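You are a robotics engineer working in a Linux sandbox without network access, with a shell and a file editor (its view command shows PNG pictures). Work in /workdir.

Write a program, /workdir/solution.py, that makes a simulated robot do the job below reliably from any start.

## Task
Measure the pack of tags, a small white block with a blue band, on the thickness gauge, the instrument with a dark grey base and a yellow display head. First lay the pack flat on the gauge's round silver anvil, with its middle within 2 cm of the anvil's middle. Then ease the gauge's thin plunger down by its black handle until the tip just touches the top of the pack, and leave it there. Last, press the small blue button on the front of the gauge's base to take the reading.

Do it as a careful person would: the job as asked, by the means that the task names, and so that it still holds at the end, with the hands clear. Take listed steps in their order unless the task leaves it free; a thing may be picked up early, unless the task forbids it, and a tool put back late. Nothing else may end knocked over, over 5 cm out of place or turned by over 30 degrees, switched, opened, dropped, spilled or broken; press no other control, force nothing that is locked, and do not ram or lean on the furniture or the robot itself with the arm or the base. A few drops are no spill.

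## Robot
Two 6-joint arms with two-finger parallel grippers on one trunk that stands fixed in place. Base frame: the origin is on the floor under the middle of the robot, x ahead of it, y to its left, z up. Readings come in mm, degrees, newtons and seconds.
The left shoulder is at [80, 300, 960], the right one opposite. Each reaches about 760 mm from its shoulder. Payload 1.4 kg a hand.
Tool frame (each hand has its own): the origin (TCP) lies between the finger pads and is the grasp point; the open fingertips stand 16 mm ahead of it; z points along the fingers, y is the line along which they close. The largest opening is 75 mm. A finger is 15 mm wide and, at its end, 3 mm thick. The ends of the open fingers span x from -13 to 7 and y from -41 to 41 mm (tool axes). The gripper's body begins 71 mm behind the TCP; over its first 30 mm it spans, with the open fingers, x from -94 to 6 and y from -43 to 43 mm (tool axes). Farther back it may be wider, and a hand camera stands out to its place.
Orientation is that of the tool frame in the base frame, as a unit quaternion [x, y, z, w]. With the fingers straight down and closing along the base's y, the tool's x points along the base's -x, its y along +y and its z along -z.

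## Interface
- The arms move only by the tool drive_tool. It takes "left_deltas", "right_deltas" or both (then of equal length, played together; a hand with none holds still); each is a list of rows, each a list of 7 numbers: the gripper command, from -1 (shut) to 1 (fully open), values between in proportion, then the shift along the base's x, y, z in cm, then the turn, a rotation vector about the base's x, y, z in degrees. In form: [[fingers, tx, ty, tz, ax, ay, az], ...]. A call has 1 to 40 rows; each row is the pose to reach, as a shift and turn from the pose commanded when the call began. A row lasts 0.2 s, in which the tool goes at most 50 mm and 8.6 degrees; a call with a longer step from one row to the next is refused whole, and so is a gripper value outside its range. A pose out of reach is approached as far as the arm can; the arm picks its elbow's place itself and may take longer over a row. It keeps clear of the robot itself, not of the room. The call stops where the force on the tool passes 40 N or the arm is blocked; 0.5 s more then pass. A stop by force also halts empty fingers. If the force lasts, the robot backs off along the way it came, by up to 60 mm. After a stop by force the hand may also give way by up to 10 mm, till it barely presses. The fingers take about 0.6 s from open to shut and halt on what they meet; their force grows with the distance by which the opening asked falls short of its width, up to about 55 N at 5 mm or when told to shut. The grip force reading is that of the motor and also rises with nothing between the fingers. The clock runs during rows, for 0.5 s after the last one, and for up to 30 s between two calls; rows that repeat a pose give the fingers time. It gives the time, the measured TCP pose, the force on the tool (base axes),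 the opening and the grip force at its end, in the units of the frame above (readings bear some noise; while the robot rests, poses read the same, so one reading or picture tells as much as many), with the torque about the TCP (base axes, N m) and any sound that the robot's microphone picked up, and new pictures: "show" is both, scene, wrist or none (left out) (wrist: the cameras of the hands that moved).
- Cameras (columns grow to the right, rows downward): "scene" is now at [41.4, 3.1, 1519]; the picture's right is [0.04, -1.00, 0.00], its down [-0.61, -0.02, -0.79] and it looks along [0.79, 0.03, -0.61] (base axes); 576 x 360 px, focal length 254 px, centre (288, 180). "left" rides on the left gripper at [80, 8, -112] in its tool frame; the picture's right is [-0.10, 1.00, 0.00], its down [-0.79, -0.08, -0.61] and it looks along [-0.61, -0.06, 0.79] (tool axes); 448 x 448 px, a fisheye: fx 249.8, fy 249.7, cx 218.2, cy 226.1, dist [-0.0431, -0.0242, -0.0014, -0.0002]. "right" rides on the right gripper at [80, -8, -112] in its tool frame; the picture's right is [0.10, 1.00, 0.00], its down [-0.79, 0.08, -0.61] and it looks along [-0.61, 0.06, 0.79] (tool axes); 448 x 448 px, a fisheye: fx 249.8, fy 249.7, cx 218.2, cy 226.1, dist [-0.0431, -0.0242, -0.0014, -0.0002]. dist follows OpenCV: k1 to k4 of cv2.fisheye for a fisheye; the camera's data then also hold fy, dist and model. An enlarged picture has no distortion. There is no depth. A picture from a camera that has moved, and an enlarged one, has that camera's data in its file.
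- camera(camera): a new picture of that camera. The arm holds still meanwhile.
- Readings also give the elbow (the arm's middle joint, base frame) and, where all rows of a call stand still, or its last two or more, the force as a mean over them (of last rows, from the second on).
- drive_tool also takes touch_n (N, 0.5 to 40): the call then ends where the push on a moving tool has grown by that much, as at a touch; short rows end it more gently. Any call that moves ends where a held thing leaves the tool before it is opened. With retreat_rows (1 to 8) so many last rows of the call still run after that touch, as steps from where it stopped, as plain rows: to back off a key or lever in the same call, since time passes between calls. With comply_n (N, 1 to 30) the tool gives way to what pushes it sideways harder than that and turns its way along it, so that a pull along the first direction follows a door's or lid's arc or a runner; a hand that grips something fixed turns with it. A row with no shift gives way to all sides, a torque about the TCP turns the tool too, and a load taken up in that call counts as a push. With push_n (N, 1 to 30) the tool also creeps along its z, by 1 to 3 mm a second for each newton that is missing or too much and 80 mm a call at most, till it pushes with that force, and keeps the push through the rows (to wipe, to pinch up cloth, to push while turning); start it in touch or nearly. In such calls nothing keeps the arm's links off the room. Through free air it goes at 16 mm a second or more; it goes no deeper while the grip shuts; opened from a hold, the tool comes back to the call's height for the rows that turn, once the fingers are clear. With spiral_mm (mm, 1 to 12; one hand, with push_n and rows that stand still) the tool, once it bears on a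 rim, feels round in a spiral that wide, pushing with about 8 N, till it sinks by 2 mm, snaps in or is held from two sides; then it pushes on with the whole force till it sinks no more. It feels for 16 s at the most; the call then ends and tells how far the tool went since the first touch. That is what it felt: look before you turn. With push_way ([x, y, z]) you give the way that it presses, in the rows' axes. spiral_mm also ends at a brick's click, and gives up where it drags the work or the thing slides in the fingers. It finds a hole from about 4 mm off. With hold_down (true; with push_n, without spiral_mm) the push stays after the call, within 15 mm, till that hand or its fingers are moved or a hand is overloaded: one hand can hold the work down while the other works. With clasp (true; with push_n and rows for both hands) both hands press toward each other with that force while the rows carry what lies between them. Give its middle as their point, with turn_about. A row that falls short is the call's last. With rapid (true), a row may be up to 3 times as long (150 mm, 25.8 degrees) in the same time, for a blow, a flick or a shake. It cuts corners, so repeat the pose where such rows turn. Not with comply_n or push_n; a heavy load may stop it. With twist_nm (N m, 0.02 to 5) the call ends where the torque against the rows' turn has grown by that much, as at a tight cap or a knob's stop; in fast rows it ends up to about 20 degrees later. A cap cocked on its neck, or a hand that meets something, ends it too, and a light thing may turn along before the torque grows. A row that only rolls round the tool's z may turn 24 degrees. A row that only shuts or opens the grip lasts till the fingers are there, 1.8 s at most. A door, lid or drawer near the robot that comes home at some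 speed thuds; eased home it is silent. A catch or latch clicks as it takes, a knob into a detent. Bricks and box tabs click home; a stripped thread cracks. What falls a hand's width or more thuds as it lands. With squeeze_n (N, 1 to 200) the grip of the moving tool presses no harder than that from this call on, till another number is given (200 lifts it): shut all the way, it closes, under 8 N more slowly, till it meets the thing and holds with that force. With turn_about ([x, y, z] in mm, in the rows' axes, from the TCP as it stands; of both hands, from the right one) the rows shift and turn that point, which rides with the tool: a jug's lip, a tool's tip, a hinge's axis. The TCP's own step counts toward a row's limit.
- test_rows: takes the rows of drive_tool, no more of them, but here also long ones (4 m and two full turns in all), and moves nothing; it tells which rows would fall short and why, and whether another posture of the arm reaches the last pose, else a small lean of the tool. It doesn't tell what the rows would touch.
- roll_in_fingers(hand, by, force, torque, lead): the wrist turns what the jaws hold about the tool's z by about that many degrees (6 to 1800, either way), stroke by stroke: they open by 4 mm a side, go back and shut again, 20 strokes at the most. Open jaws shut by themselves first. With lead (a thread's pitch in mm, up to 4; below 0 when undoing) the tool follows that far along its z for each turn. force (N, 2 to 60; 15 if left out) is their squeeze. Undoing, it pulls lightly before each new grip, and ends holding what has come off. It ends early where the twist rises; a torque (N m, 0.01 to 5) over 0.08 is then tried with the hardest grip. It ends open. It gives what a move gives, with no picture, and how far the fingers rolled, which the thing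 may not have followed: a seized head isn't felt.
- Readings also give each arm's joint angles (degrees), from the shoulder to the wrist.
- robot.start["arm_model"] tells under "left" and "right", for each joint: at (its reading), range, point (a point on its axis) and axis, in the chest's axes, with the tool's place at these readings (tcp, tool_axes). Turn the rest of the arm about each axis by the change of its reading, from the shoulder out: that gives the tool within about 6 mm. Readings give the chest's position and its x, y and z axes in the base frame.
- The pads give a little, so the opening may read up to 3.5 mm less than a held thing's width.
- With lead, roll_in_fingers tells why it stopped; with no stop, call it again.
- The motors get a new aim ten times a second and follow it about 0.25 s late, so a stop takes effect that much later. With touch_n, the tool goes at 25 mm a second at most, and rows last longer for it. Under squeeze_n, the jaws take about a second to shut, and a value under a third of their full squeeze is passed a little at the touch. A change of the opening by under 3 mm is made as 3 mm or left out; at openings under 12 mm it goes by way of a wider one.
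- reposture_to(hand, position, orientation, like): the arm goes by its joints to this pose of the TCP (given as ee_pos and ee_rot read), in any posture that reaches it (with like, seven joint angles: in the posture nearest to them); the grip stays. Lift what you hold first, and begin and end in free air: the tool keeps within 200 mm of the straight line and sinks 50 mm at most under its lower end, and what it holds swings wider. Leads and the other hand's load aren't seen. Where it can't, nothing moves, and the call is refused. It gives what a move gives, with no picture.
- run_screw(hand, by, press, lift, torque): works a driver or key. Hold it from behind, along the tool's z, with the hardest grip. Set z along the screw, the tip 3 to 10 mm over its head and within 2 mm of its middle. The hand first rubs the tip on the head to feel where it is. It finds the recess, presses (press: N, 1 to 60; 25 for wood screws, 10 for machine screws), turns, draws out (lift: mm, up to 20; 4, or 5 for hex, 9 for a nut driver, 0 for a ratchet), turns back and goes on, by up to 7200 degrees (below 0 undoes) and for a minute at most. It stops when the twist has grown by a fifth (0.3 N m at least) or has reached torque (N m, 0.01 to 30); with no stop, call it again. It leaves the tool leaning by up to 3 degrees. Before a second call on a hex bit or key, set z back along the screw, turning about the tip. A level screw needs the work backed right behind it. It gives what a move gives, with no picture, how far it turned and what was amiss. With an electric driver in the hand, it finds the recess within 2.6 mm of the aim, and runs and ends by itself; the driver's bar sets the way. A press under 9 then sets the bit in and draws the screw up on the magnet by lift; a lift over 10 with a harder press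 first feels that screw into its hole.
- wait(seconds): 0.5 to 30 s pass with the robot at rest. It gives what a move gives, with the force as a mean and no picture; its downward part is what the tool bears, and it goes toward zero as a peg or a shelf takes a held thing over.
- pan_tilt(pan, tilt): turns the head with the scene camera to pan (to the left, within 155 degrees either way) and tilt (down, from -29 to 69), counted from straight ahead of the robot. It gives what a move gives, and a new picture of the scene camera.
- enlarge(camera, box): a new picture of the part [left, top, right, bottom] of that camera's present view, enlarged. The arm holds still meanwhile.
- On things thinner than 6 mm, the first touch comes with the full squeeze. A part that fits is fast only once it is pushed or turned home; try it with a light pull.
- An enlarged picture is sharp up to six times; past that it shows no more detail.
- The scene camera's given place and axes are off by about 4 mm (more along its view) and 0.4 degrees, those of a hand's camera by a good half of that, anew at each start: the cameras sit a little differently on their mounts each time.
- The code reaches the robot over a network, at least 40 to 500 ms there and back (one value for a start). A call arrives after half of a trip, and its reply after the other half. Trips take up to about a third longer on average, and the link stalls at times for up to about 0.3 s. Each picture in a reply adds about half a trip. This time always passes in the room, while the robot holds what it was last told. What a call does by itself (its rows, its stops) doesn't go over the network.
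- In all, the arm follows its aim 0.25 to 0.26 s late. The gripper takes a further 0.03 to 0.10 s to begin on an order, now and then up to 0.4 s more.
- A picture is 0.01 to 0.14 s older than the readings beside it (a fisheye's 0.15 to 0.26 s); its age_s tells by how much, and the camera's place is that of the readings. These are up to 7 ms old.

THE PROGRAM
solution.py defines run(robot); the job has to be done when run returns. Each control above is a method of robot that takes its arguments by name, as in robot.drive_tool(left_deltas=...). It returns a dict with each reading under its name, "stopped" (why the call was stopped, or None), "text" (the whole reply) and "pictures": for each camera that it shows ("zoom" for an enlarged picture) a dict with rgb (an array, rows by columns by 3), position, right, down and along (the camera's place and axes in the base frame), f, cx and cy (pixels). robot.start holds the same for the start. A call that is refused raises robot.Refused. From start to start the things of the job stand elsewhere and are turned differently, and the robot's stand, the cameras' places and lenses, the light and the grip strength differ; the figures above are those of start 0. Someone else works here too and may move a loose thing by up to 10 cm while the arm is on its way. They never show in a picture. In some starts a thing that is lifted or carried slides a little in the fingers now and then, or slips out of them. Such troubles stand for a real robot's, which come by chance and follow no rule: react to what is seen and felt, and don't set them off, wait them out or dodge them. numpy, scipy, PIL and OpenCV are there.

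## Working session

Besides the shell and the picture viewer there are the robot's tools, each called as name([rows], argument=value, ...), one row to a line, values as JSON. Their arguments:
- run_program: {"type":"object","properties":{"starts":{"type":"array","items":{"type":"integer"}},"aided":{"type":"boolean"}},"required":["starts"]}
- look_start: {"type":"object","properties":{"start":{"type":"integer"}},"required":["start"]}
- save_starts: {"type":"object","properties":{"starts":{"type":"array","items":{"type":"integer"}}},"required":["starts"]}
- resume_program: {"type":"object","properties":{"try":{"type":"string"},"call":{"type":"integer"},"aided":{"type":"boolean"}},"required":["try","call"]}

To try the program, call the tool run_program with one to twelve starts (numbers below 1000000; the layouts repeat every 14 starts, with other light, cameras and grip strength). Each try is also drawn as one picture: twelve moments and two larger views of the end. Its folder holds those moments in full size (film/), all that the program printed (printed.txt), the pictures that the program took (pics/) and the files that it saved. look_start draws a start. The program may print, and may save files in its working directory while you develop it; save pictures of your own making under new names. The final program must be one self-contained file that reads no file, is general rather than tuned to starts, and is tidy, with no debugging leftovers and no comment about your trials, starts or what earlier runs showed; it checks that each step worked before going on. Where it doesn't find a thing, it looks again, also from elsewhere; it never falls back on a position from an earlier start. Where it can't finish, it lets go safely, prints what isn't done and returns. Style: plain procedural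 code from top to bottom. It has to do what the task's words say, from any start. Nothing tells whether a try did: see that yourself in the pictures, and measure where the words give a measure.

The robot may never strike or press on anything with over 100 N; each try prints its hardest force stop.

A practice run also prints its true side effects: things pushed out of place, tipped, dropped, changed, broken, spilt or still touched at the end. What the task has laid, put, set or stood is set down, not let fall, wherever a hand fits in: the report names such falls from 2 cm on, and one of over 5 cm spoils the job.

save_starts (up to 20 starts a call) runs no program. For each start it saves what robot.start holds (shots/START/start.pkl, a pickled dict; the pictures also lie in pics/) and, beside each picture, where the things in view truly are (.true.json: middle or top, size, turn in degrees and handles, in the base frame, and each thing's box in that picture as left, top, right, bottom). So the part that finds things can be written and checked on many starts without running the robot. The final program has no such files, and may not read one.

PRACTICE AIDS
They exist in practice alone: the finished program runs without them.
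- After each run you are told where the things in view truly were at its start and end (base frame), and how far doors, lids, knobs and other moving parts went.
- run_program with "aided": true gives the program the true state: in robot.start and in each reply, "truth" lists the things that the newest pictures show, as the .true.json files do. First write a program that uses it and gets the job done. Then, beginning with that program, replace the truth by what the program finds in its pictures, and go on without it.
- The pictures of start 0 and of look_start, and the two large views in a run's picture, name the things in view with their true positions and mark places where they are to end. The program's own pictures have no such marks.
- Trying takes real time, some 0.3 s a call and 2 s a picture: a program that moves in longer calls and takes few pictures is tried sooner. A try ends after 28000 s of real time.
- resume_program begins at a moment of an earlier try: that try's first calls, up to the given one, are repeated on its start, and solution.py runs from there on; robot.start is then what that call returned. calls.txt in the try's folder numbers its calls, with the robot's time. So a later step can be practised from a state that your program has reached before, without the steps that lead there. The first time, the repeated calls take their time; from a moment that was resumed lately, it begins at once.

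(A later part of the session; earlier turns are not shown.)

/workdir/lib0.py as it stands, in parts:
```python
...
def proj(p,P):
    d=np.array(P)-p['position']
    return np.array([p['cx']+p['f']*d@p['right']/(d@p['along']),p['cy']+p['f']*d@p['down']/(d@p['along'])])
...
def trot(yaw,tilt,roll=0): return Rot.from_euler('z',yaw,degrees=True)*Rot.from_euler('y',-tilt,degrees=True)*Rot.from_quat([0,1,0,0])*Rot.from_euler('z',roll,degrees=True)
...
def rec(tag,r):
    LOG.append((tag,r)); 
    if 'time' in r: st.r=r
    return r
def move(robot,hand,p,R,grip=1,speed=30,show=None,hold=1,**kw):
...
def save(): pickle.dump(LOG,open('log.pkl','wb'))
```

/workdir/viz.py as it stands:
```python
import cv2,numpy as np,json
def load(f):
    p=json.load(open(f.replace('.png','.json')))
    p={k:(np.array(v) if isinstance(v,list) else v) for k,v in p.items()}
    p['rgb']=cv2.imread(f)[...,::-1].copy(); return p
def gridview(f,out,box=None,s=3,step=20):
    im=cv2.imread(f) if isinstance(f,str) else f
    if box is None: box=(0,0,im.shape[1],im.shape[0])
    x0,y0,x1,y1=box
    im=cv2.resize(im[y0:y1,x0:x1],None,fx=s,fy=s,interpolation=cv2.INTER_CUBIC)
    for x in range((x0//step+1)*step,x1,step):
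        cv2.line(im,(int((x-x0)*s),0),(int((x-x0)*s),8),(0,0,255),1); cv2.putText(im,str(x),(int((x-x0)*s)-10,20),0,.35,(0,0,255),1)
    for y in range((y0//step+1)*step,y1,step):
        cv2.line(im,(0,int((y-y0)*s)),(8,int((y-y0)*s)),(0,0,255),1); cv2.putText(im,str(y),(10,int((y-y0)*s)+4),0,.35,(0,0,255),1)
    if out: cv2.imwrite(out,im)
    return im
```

View /workdir/a.png

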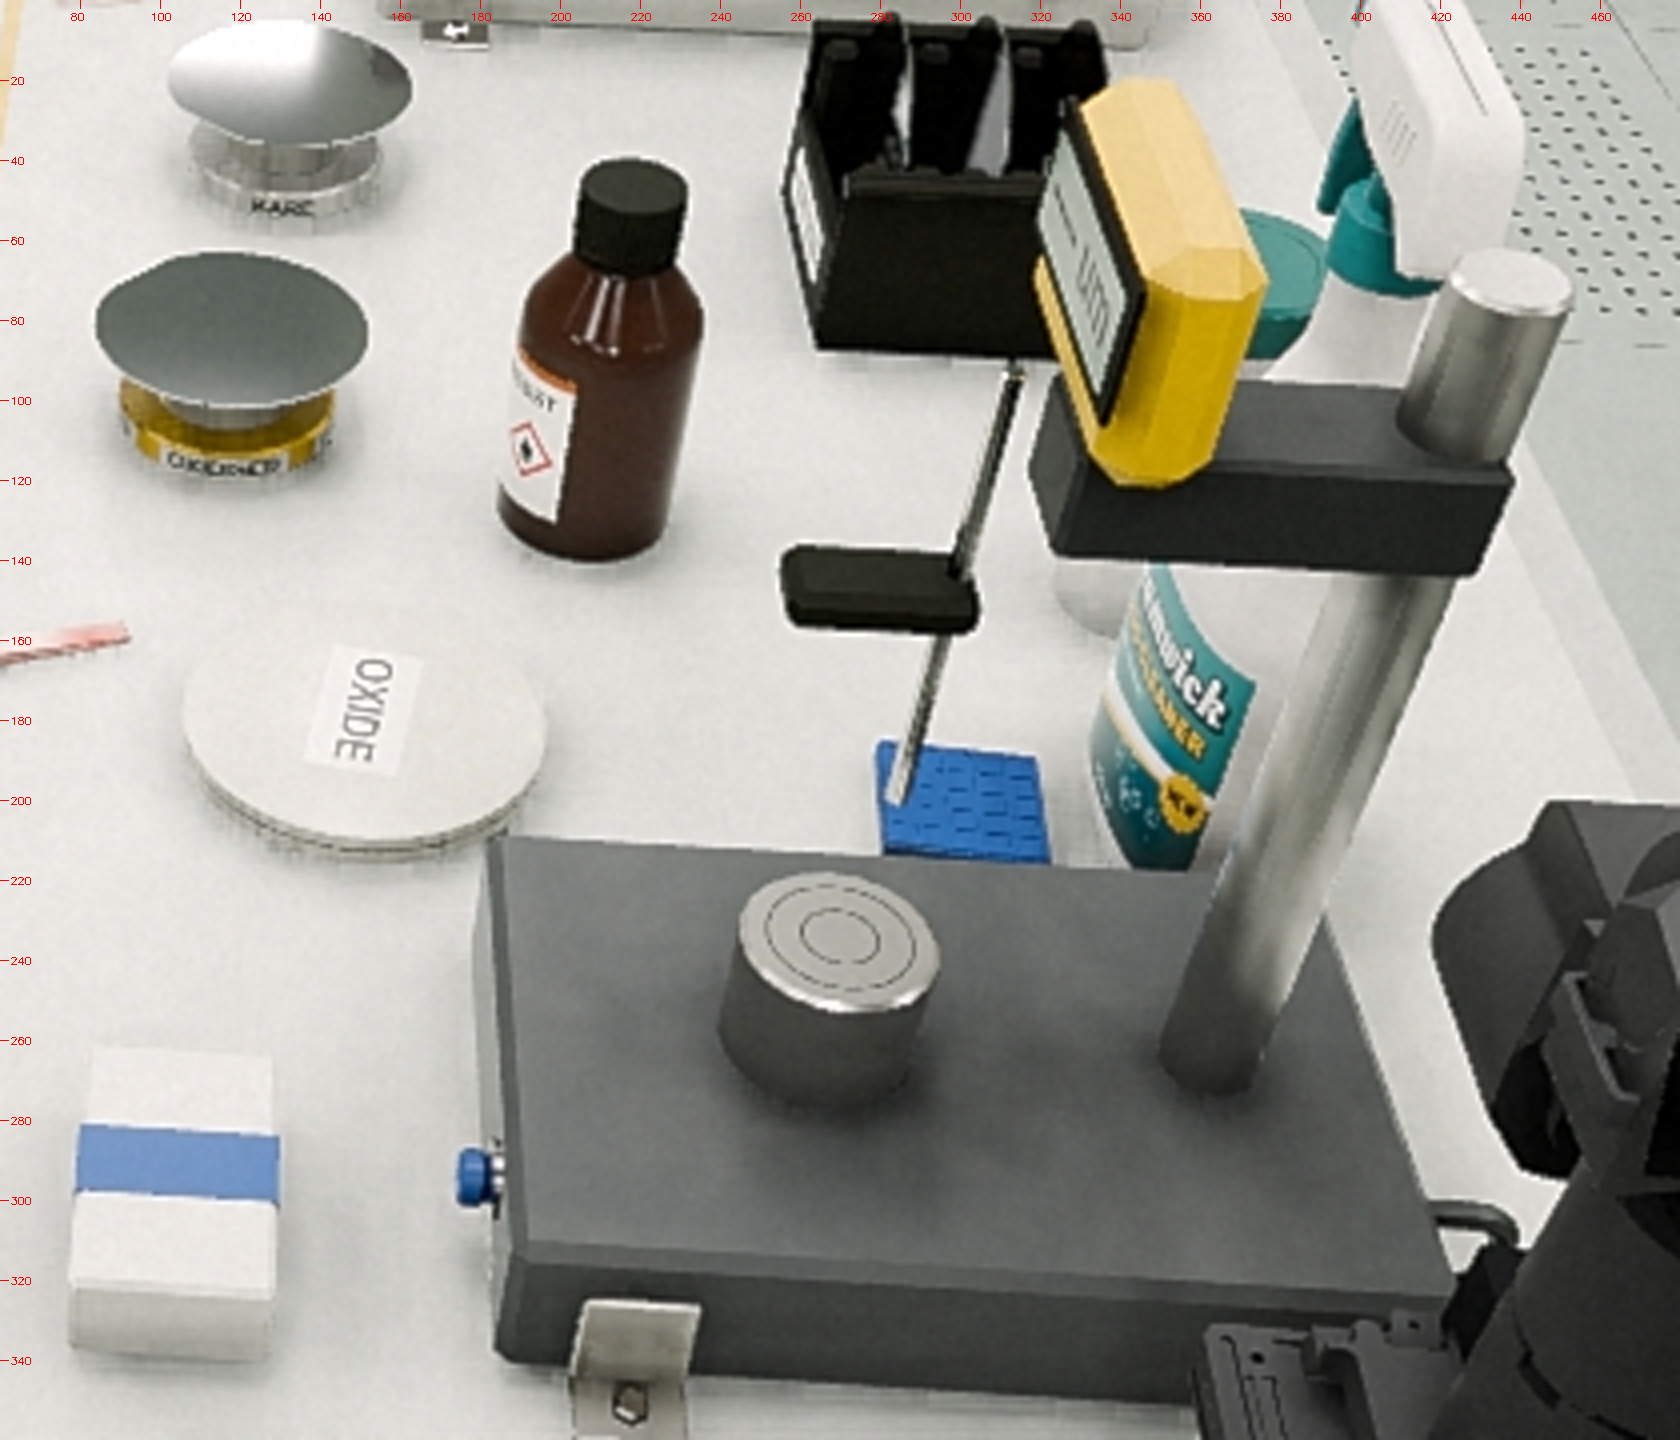

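View /workdir/b.png

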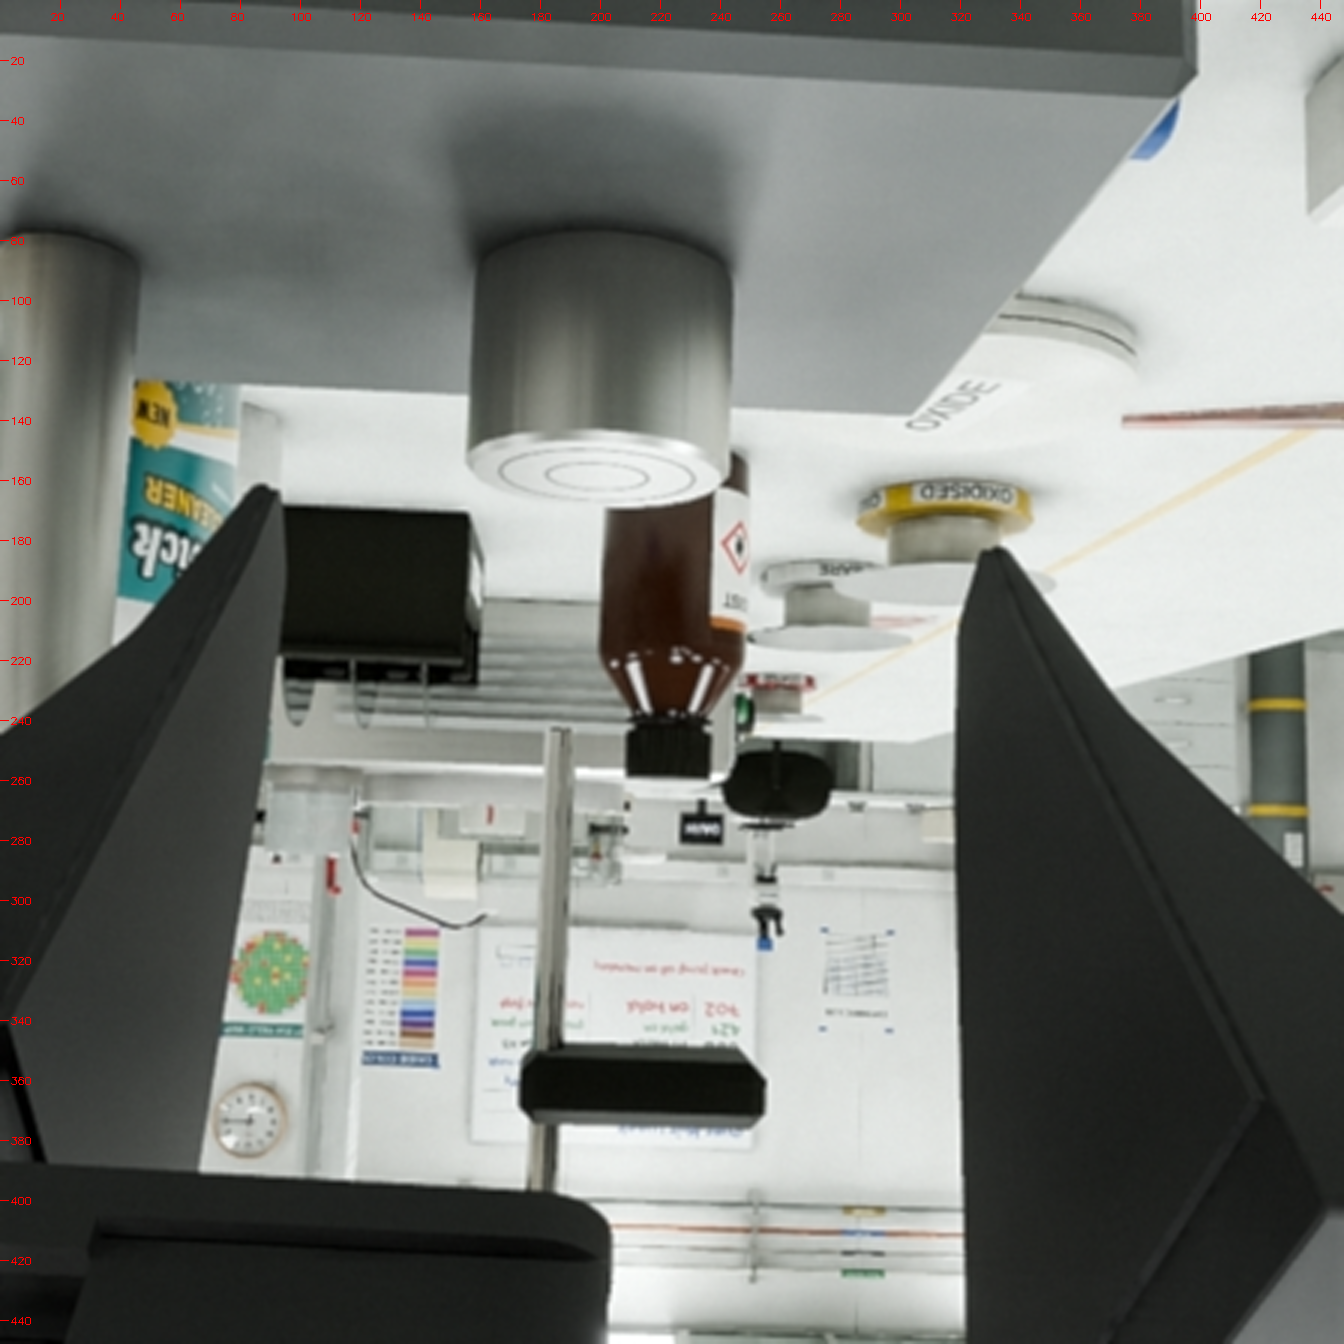

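```bash
cd /workdir; cat > m1.py <<'EOF'
from viz import *
from scipy.optimize import least_squares
from scipy.spatial.transform import Rotation as Rot
p=load('runs/002_start7/pics/001_zoom.png'); w=load('runs/003_start7/pics/012_zoom.png')
def ray(p,uv):
    d=p['along']+p['right']*(uv[0]-p['cx'])/p['f']+p['down']*(uv[1]-p['cy'])/p['f']; return d/np.linalg.norm(d)
def hit(p,uv,ax,val):
    d=ray(p,uv); return p['position']+d*(val-p['position'][ax])/d[ax]
A=lambda x,y:(x/4+60,y/4)
B=lambda x,y:(x/3,y/3)
a=np.array([620,-175,950.])
h=hit(p,A(839,936),2,950); print('anvil',h); p['position']=p['position']+a-h
O=np.array([620,-175,860.])
def sh(n,P): print(n,np.round(P-O,1))
for uv in [(81,1124),(280,1136),(280,1205),(76,1190)]: sh('band',hit(p,A(*uv),2,890.3))
sh('btn',hit(p,A(462,1177),2,891))
for n,uv in dict(tip=(896,803),rodtop=(1014,372),coltop=(1511,280),colfoot=(1210,1060)).items(): sh(n,hit(p,A(*uv),0,620))
sh('base bottom',hit(p,A(512,1362),2,860))
for z in (910,912,915):
  for uv in [(507,838),(527,1240),(1445,1275)]: sh('base top',hit(p,A(*uv),2,z))
for z in (1120,1125,1130,1135):
  for uv in [(1062,379),(1090,452),(1505,462)]: sh('arm top',hit(p,A(*uv),2,z))
for x in (598,600,602):
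  for uv in [(1060,556),(1475,575),(1085,470),(1515,480)]: sh('arm near',hit(p,A(*uv),0,x))
for x in (575,580,585):
  for uv in [(1120,487),(1178,485),(1190,300),(1250,300)]: sh('head near',hit(p,A(*uv),0,x))
for uv in [(798,547),(806,590),(965,597)]: sh('handle top',hit(p,A(*uv),2,1072))
h=hit(w,B(597,476),0,620); print(h); w['position']=w['position']+a-h
for n,uv in dict(tip=(558,729),hl=(521,1085),hr=(765,1088)).items(): sh(n,hit(w,B(*uv),0,620))
for n,uv in dict(hb=(640,1046),ht=(640,1127)).items(): sh(n,hit(w,B(*uv),0,612))
for uv in [(1170,97),(918,415)]: sh('base top',hit(w,B(*uv),2,912))
sh('anvil foot',hit(w,B(603,228),0,594))
EOF
python3 m1.py; python3 -c "
from viz import *
gridview('runs/003_start7/pics/006_zoom.png','b.png',(80,160,448,420),4)
"; cat runs/003_start7/pics/006_zoom.json
```

```text
anvil [ 605.63648818 -164.34415912  950.        ]
band [-26.9 194.3  30.3]
band [-27.1 140.8  30.3]
band [-50.9 140.5  30.3]
band [-49.9 194.2  30.3]
btn [-38.4  92.6  31. ]
tip [  0.   -5.4 137.5]
rodtop [  0.   -6.1 266.9]
coltop [   0.  -103.5  295.6]
colfoot [   0.  -104.5   51.1]
base bottom [-74.2  77.7   0. ]
base top [73.1 78.  50. ]
base top [-73.9  79.4  50. ]
base top [ -67.9 -147.9   50. ]
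base top [71.  78.3 52. ]
base top [-75.6  79.7  52. ]
base top [ -69.5 -146.8   52. ]
base top [67.8 78.8 55. ]
base top [-78.   80.2  55. ]
base top [ -72.  -145.2   55. ]
arm top [  8.3 -19.6 260. ]
arm top [-19.  -20.7 260. ]
arm top [ -16.  -109.3  260. ]
arm top [  0.9 -17.1 265. ]
arm top [-26.  -18.3 265. ]
arm top [ -23.  -105.7  265. ]
arm top [ -6.4 -14.7 270. ]
arm top [-33.  -15.8 270. ]
arm top [ -30.  -102.1  270. ]
arm top [-13.8 -12.3 275. ]
arm top [-40.  -13.4 275. ]
arm top [-37.1 -98.6 275. ]
arm near [-22.  -19.8 233.7]
arm near [ -22.  -109.6  233.7]
arm near [-22.  -19.8 257.3]
arm near [ -22.  -109.8  259.7]
arm near [-20.  -20.5 232.1]
arm near [ -20.  -110.6  232.2]
arm near [-20.  -20.5 255.9]
arm near [ -20.  -110.8  258.3]
arm near [-18.  -21.2 230.6]
arm near [ -18.  -111.7  230.6]
arm near [-18.  -21.2 254.4]
arm near [ -18.  -111.8  256.8]
head near [-45.  -19.8 270. ]
head near [-45.  -31.3 271.2]
head near [-45.  -22.3 316.2]
head near [-45.  -33.8 316.8]
head near [-40.  -21.6 266.4]
head near [-40.  -33.3 267.6]
head near [-40.  -24.1 313. ]
head near [-40.  -35.7 313.6]
head near [-35.  -23.4 262.7]
head near [-35.  -35.2 263.9]
head near [-35.  -26.  309.8]
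head near [-35.  -37.7 310.4]
handle top [  5.1  30.8 212. ]
handle top [-10.9  30.8 212. ]
handle top [-10.8  -5.3 212. ]
[ 620.         -174.55250513  951.81829569]
tip [  0.   -3.6 140.3]
hl [  0.   -5.1 207. ]
hr [  0.   40.7 204.7]
hb [ -8.   15.8 197.3]
ht [ -8.   16.9 211.6]
base top [-86.5  73.   52. ]
base top [56.3 78.7 52. ]
anvil foot [-26.   -3.3  51.2]
{"position": [407.4, 184.5, 1097.7], "right": [0.9956, -0.0687, 0.0646], "down": [-0.0778, -0.2107, 0.9744], "along": [-0.0533, -0.9752, -0.2152], "f": 451.3, "cx": 206.9, "cy": 226.6, "age_s": 0.241}
```

View /workdir/b.png

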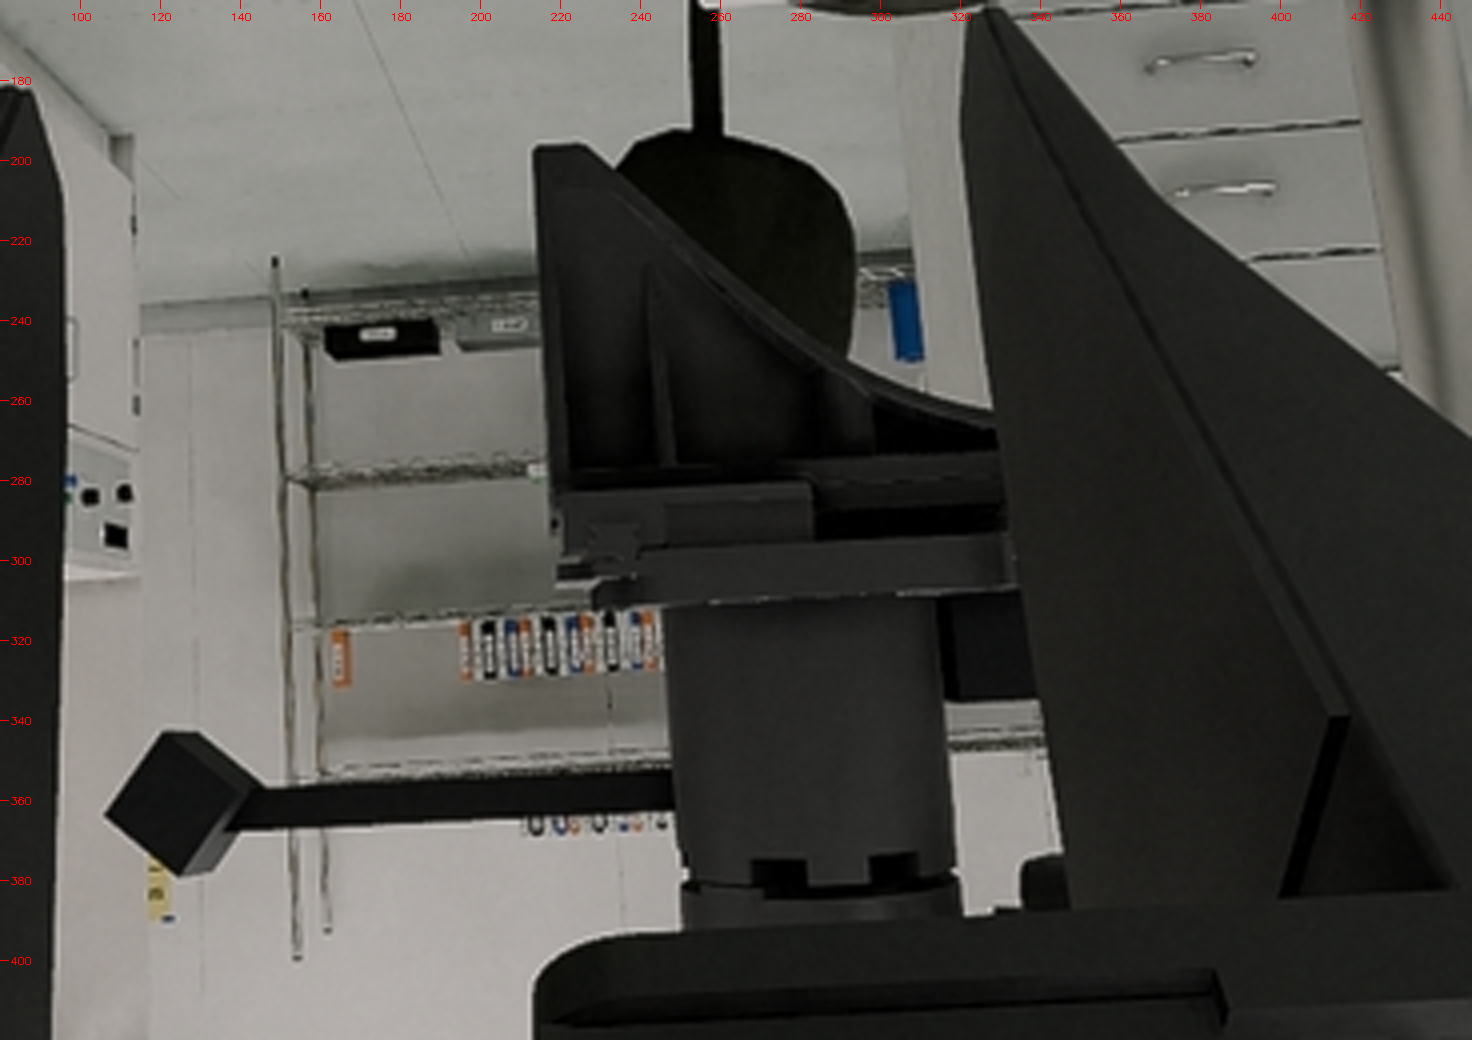

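```bash
cd /workdir; cat > kin.py <<'EOF'
import pickle,numpy as np
from scipy.spatial.transform import Rotation as Rot
from scipy.optimize import least_squares
from lib0 import trot
AM=pickle.load(open('shots/0/start.pkl','rb'))['arm_model']
def fk(hand,q,pts=False):
    m=AM[hand]; R=np.eye(3); t=np.zeros(3); J=[]
    for i in range(7):
        a=np.array(m['axis'][i]); p=np.array(m['point'][i])
        J.append(R@p+t+[0,0,960])
        if not a.any(): continue
        Ri=Rot.from_rotvec(a/np.linalg.norm(a)*(q[i]-m['at'][i]),degrees=True).as_matrix()
        t=t+R@(p-Ri@p); R=R@Ri
    P=R@np.array(m['tcp'])+t+[0,0,960]; M=R@np.array(m['tool_axes']).T
    return (P,Rot.from_matrix(M),np.array(J)) if pts else (P,Rot.from_matrix(M))
def ik(hand,P,R,q0=None):
    m=AM[hand]; idx=[0,1,3,4,5,6]; rg=np.array(m['range'])[idx]
    def full(x):
        q=np.zeros(7); q[idx]=x; return q
    def res(x):
        p,r=fk(hand,full(x)); return np.r_[p-P,3*(r*R.inv()).as_rotvec(degrees=True)]
    s=least_squares(res,np.array(m['at'] if q0 is None else q0)[idx],bounds=(rg[:,0],rg[:,1]))
    return np.round(s.x),round(float(np.linalg.norm(s.fun)),1)
if __name__=='__main__':
    for a in ([620,-175],[620,-275],[670,-225],[670,-175],[670,-275]):
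        a=np.array(a+[950.]); print('anvil',a)
        print(' place',ik('right',a+[-33,0,20],trot(0,50)))
        print(' handle',ik('right',a+[-10,22,140],trot(0,50)))
        for yaw in (0,-20,-35,-45,-60): print(' button',yaw,ik('right',a+[-45,105,-48],trot(yaw,45)))
        for dy,dx in ((450,-80),(450,-120),(450,-160),(550,-120),(550,-160),(550,-200),(380,-60),(380,-120)):
            c=a+[dx,dy,70]; yaw=np.degrees(np.arctan2(-dy,-dx))+6
            R=trot(yaw,55); P=c-R.apply([80,8,-112])
            print(' L',dx,dy,np.round(P),round(yaw),ik('left',P,R))
    for p in ([460,-21],[580,-18],[530,42],[530,142],[680,50],[680,140],[500,-131]):
        print('pick',p,ik('right',np.array(p+[882.]),trot(0,50)),ik('right',np.array(p+[882.])+[-60,0,80],trot(0,45)))
EOF
python3 kin.py
```

```text
anvil [ 620. -175.  950.]
 place (array([ 16.,  27.,  85.,  19., 102.,  11.]), 0.0)
 handle (array([ 18.,  43.,  30.,  58., 104.,  12.]), 0.0)
 button 0 (array([ 28.,  40.,  76.,  22., 110.,  21.]), 0.0)
 button -20 (array([ 31.,  48.,  62.,  38., 123.,  41.]), 0.0)
 button -35 (array([ 32.,  59.,  39.,  61., 131.,  59.]), 0.0)
 button -45 (array([ 33.,  72.,  14.,  80., 134.,  71.]), 7.1)
 button -60 (array([ 33.,  72.,  14.,  85., 135.,  87.]), 29.0)
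 L -80 450 [ 570.  141. 1021.] -74 (array([  6.,  44.,  44.,  64.,  41., -54.]), 0.0)
 L -120 450 [ 542.  144. 1021.] -69 (array([  7.,  30.,  67.,  49.,  44., -47.]), 0.0)
 L -160 450 [ 512.  147. 1021.] -64 (array([  7.,  20.,  83.,  39.,  47., -41.]), 0.0)
 L -120 550 [ 536.  242. 1021.] -72 (array([ -6.,  36.,  57.,  71.,  37., -69.]), 0.0)
 L -160 550 [ 505.  245. 1021.] -68 (array([ -7.,  24.,  75.,  60.,  38., -64.]), 0.0)
 L -200 550 [ 473.  248. 1021.] -64 (array([ -7.,  14.,  89.,  53.,  39., -60.]), 0.0)
 L -60 380 [ 588.   70. 1021.] -75 (array([ 14.,  61.,  14.,  71.,  44., -46.]), 1.1)
 L -120 380 [ 548.   76. 1021.] -66 (array([ 15.,  32.,  67.,  40.,  50., -35.]), 0.0)
anvil [ 620. -275.  950.]
 place (array([ 3., 23., 91., 16., 93.,  2.]), 0.0)
 handle (array([ 6., 33., 48., 49., 95.,  4.]), 0.0)
 button 0 (array([ 17.,  31.,  91.,  14., 102.,  12.]), 0.0)
 button -20 (array([ 20.,  36.,  83.,  24., 117.,  31.]), 0.0)
 button -35 (array([ 22.,  42.,  72.,  38., 126.,  47.]), 0.0)
 button -45 (array([ 23.,  48.,  60.,  51., 131.,  60.]), 0.0)
 button -60 (array([ 23.,  65.,  27.,  82., 135.,  81.]), 0.0)
 L -80 450 [ 570.   41. 1021.] -74 (array([ 18.,  48.,  39.,  55.,  47., -41.]), 0.0)
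 L -120 450 [ 542.   44. 1021.] -69 (array([ 19.,  34.,  64.,  40.,  51., -34.]), 0.0)
 L -160 450 [ 512.   47. 1021.] -64 (array([ 21.,  24.,  79.,  31.,  55., -29.]), 0.0)
 L -120 550 [ 536.  142. 1021.] -72 (array([  7.,  31.,  66.,  52.,  42., -51.]), 0.0)
 L -160 550 [ 505.  145. 1021.] -68 (array([  7.,  20.,  82.,  42.,  45., -45.]), 0.0)
 L -200 550 [ 473.  148. 1021.] -64 (array([  8.,  11.,  95.,  35.,  47., -40.]), 0.0)
 L -60 380 [ 588.  -30. 1021.] -75 (array([ 24.,  63.,  14.,  57.,  51., -33.]), 11.7)
 L -120 380 [ 548.  -24. 1021.] -66 (array([ 27.,  41.,  53.,  38.,  58., -26.]), 0.0)
anvil [ 670. -225.  950.]
 place (array([ 9., 36., 71., 23., 97.,  6.]), 0.0)
 handle (array([11., 54., 14., 59., 98.,  7.]), 12.8)
 button 0 (array([ 21.,  46.,  66.,  25., 104.,  15.]), 0.0)
 button -20 (array([ 23.,  53.,  52.,  39., 119.,  34.]), 0.0)
 button -35 (array([ 25.,  71.,  16.,  66., 128.,  51.]), 0.0)
 button -45 (array([ 26.,  73.,  14.,  70., 132.,  61.]), 12.7)
 button -60 (array([ 26.,  73.,  14.,  76., 135.,  76.]), 33.8)
 L -80 450 [ 620.   91. 1021.] -74 (array([ 11.,  62.,  14.,  65.,  44., -45.]), 14.0)
 L -120 450 [ 592.   94. 1021.] -69 (array([ 12.,  48.,  38.,  56.,  46., -42.]), 0.0)
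 L -160 450 [ 562.   97. 1021.] -64 (array([ 13.,  34.,  64.,  41.,  50., -36.]), 0.0)
 L -120 550 [ 586.  192. 1021.] -72 (array([  0.,  52.,  30.,  74.,  39., -60.]), 0.0)
 L -160 550 [ 555.  195. 1021.] -68 (array([  0.,  34.,  61.,  56.,  41., -54.]), 0.0)
 L -200 550 [ 523.  198. 1021.] -64 (array([  0.,  23.,  78.,  47.,  43., -49.]), 0.0)
 L -60 380 [ 638.   20. 1021.] -75 (array([ 18.,  64.,  14.,  54.,  47., -36.]), 28.7)
 L -120 380 [ 598.   26. 1021.] -66 (array([ 19.,  56.,  25.,  55.,  53., -32.]), 0.0)
anvil [ 670. -175.  950.]
 place (array([ 15.,  39.,  66.,  26., 101.,  10.]), 0.0)
 handle (array([ 16.,  55.,  14.,  58., 102.,  10.]), 18.7)
 button 0 (array([ 26.,  53.,  55.,  31., 108.,  19.]), 0.0)
 button -20 (array([ 28.,  65.,  30.,  52., 122.,  38.]), 0.0)
 button -35 (array([ 29.,  73.,  14.,  65., 129.,  53.]), 14.1)
 button -45 (array([ 30.,  73.,  14.,  68., 133.,  63.]), 27.3)
 button -60 (array([ 30.,  73.,  14.,  74., 135.,  79.]), 48.7)
 L -80 450 [ 620.  141. 1021.] -74 (array([  6.,  62.,  14.,  71.,  41., -51.]), 13.9)
 L -120 450 [ 592.  144. 1021.] -69 (array([  6.,  47.,  39.,  61.,  43., -48.]), 0.0)
 L -160 450 [ 562.  147. 1021.] -64 (array([  7.,  33.,  65.,  46.,  46., -42.]), 0.0)
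 L -120 550 [ 586.  242. 1021.] -72 (array([ -5.,  60.,  14.,  88.,  37., -67.]), 2.9)
 L -160 550 [ 555.  245. 1021.] -68 (array([ -6.,  38.,  54.,  66.,  38., -63.]), 0.0)
 L -200 550 [ 523.  248. 1021.] -64 (array([ -7.,  26.,  73.,  56.,  39., -58.]), 0.0)
 L -60 380 [ 638.   70. 1021.] -75 (array([ 13.,  63.,  14.,  59.,  44., -41.]), 24.6)
 L -120 380 [ 598.   76. 1021.] -66 (array([ 14.,  49.,  38.,  53.,  49., -37.]), 0.0)
anvil [ 670. -275.  950.]
 place (array([ 3., 35., 73., 22., 92.,  2.]), 0.0)
 handle (array([ 5., 53., 14., 61., 94.,  3.]), 9.2)
 button 0 (array([ 15.,  42.,  73.,  20., 101.,  11.]), 0.0)
 button -20 (array([ 18.,  47.,  64.,  31., 116.,  29.]), 0.0)
 button -35 (array([ 20.,  55.,  48.,  47., 125.,  45.]), 0.0)
 button -45 (array([ 21.,  70.,  17.,  70., 130.,  58.]), 0.0)
 button -60 (array([ 21.,  72.,  14.,  77., 134.,  73.]), 20.4)
 L -80 450 [ 620.   41. 1021.] -74 (array([ 16.,  63.,  14.,  60.,  47., -38.]), 16.9)
 L -120 450 [ 592.   44. 1021.] -69 (array([ 17.,  53.,  31.,  55.,  50., -36.]), 0.0)
 L -160 450 [ 562.   47. 1021.] -64 (array([ 19.,  36.,  60.,  39.,  54., -31.]), 0.0)
 L -120 550 [ 586.  142. 1021.] -72 (array([  6.,  48.,  37.,  64.,  42., -52.]), 0.0)
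 L -160 550 [ 555.  145. 1021.] -68 (array([  7.,  33.,  64.,  49.,  44., -46.]), 0.0)
 L -200 550 [ 523.  148. 1021.] -64 (array([  7.,  22.,  80.,  40.,  47., -41.]), 0.0)
 L -60 380 [ 638.  -30. 1021.] -75 (array([ 22.,  66.,  14.,  47.,  51., -30.]), 35.5)
 L -120 380 [ 598.  -24. 1021.] -66 (array([ 24.,  63.,  14.,  55.,  57., -27.]), 6.1)
pick [460, -21] (array([ 43.,  27., 105.,   7., 121.,  31.]), 0.0) (array([ 48.,  15.,  99.,  32., 122.,  38.]), 0.0)
pick [580, -18] (array([ 34.,  46.,  73.,  16., 115.,  23.]), 0.0) (array([ 37.,  35.,  71.,  36., 115.,  28.]), 0.0)
pick [530, 42] (array([ 43.,  47.,  72.,  20., 121.,  31.]), 0.0) (array([ 47.,  36.,  68.,  42., 121.,  37.]), 0.0)
pick [530, 142] (array([ 50.,  77.,  14.,  50., 126.,  37.]), 5.6) (array([ 54.,  66.,  14.,  66., 125.,  42.]), 10.3)
pick [680, 50] (array([ 34.,  80.,  14.,  33., 114.,  20.]), 31.3) (array([ 36.,  69.,  14.,  51., 114.,  25.]), 26.5)
pick [680, 140] (array([ 40.,  83.,  14.,  23., 116.,  22.]), 67.1) (array([ 43.,  72.,  14.,  40., 117.,  27.]), 59.9)
pick [500, -131] (array([ 26.,  21., 115.,  -3., 110.,  18.]), 0.0) (array([ 30.,   5., 111.,  22., 111.,  22.]), 0.0)
```

```bash
cd /workdir; cat lib0.py > solution.py; cat >> solution.py <<'EOF'
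def zoom(robot,tag,cam,p,P,r):
    d=np.array(P)-p['position']; x,y,z=d@p['right'],d@p['down'],d@p['along']
    if 'dist' in p:
        th=np.arctan2(np.hypot(x,y),z); k=p['dist']; td=th*(1+k[0]*th**2+k[1]*th**4)
        u,v=p['cx']+p['f']*td*x/np.hypot(x,y),p['cy']+p['f']*td*y/np.hypot(x,y)
    else: u,v=proj(p,P)
    h=p['f']*r/np.linalg.norm(d)
    H,W=p['rgb'].shape[:2]
    return rec(tag,robot.enlarge(camera=cam,box=[int(max(0,u-h)),int(max(0,v-h)),int(min(W,u+h)),int(min(H,v+h))]))
def run(robot):
    s=rec('start',robot.start)
    T={t['name']:t for t in s['truth']}
    a=np.array(T['thickness gauge anvil']['top']); k=np.array(T['blank tag pack']['centre'])
    move(robot,'left',[400,300,1020],trot(-20,35))
    move(robot,'right',[370,-340,950],trot(0,35))
    r=rec('scene',robot.pan_tilt(pan=-12,tilt=45)); p=r['pictures']['scene']
    zoom(robot,'scene_gauge','scene',p,a+[0,20,50],190)
    zoom(robot,'scene_pack','scene',p,k,90)
    c=a+[-140,480,70]; R=trot(np.degrees(np.arctan2(-480,140))+6,55)
    move(robot,'right',[400,-250,1020],trot(0,45))
    r=move(robot,'right',k+[-90,0,85],trot(0,45),show='both'); rec('pack_far',r)
    if 'truth' in r: 
        T.update({t['name']:t for t in r['truth']}); print('pack',T['blank tag pack']); k=np.array(T['blank tag pack']['centre'])
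    zoom(robot,'pack_far_z','right',r['pictures']['right'],k,85)
    r=move(robot,'right',k+[-55,0,55],trot(0,50),show='wrist'); rec('pack_near',r)
    zoom(robot,'pack_near_z','right',r['pictures']['right'],k,75)
    move(robot,'right',k+[-90,0,110],trot(0,50))
    r=move(robot,'right',a+[-110,0,35],trot(0,50),show='wrist'); rec('anvil',r)
    zoom(robot,'anvil_z','right',r['pictures']['right'],a+[0,0,0],150)
    r=move(robot,'left',c-R.apply([80,8,-112]),R,show='both'); rec('left',r); L=r['pictures']['left']
    zoom(robot,'left_gauge','left',L,a+[0,0,60],190)
    zoom(robot,'left_anvil','left',L,a+[-20,0,50],100)
    r=move(robot,'right',a+[-70,22,150],trot(0,62),grip=-1,show='wrist'); rec('handle',r)
    zoom(robot,'handle_z','right',r['pictures']['right'],a+[0,0,50],130)
    zoom(robot,'left_handle','left',L,a+[-20,0,100],130)
    move(robot,'right',a+[-110,130,80],trot(-20,50),grip=-1)
    r=move(robot,'right',a+[-75,125,0],trot(-25,48),grip=-1,show='both'); rec('button',r)
    zoom(robot,'button_z','right',r['pictures']['right'],a+[-40,70,-40],90)
    save()
EOF
```

```text
(no output)
```

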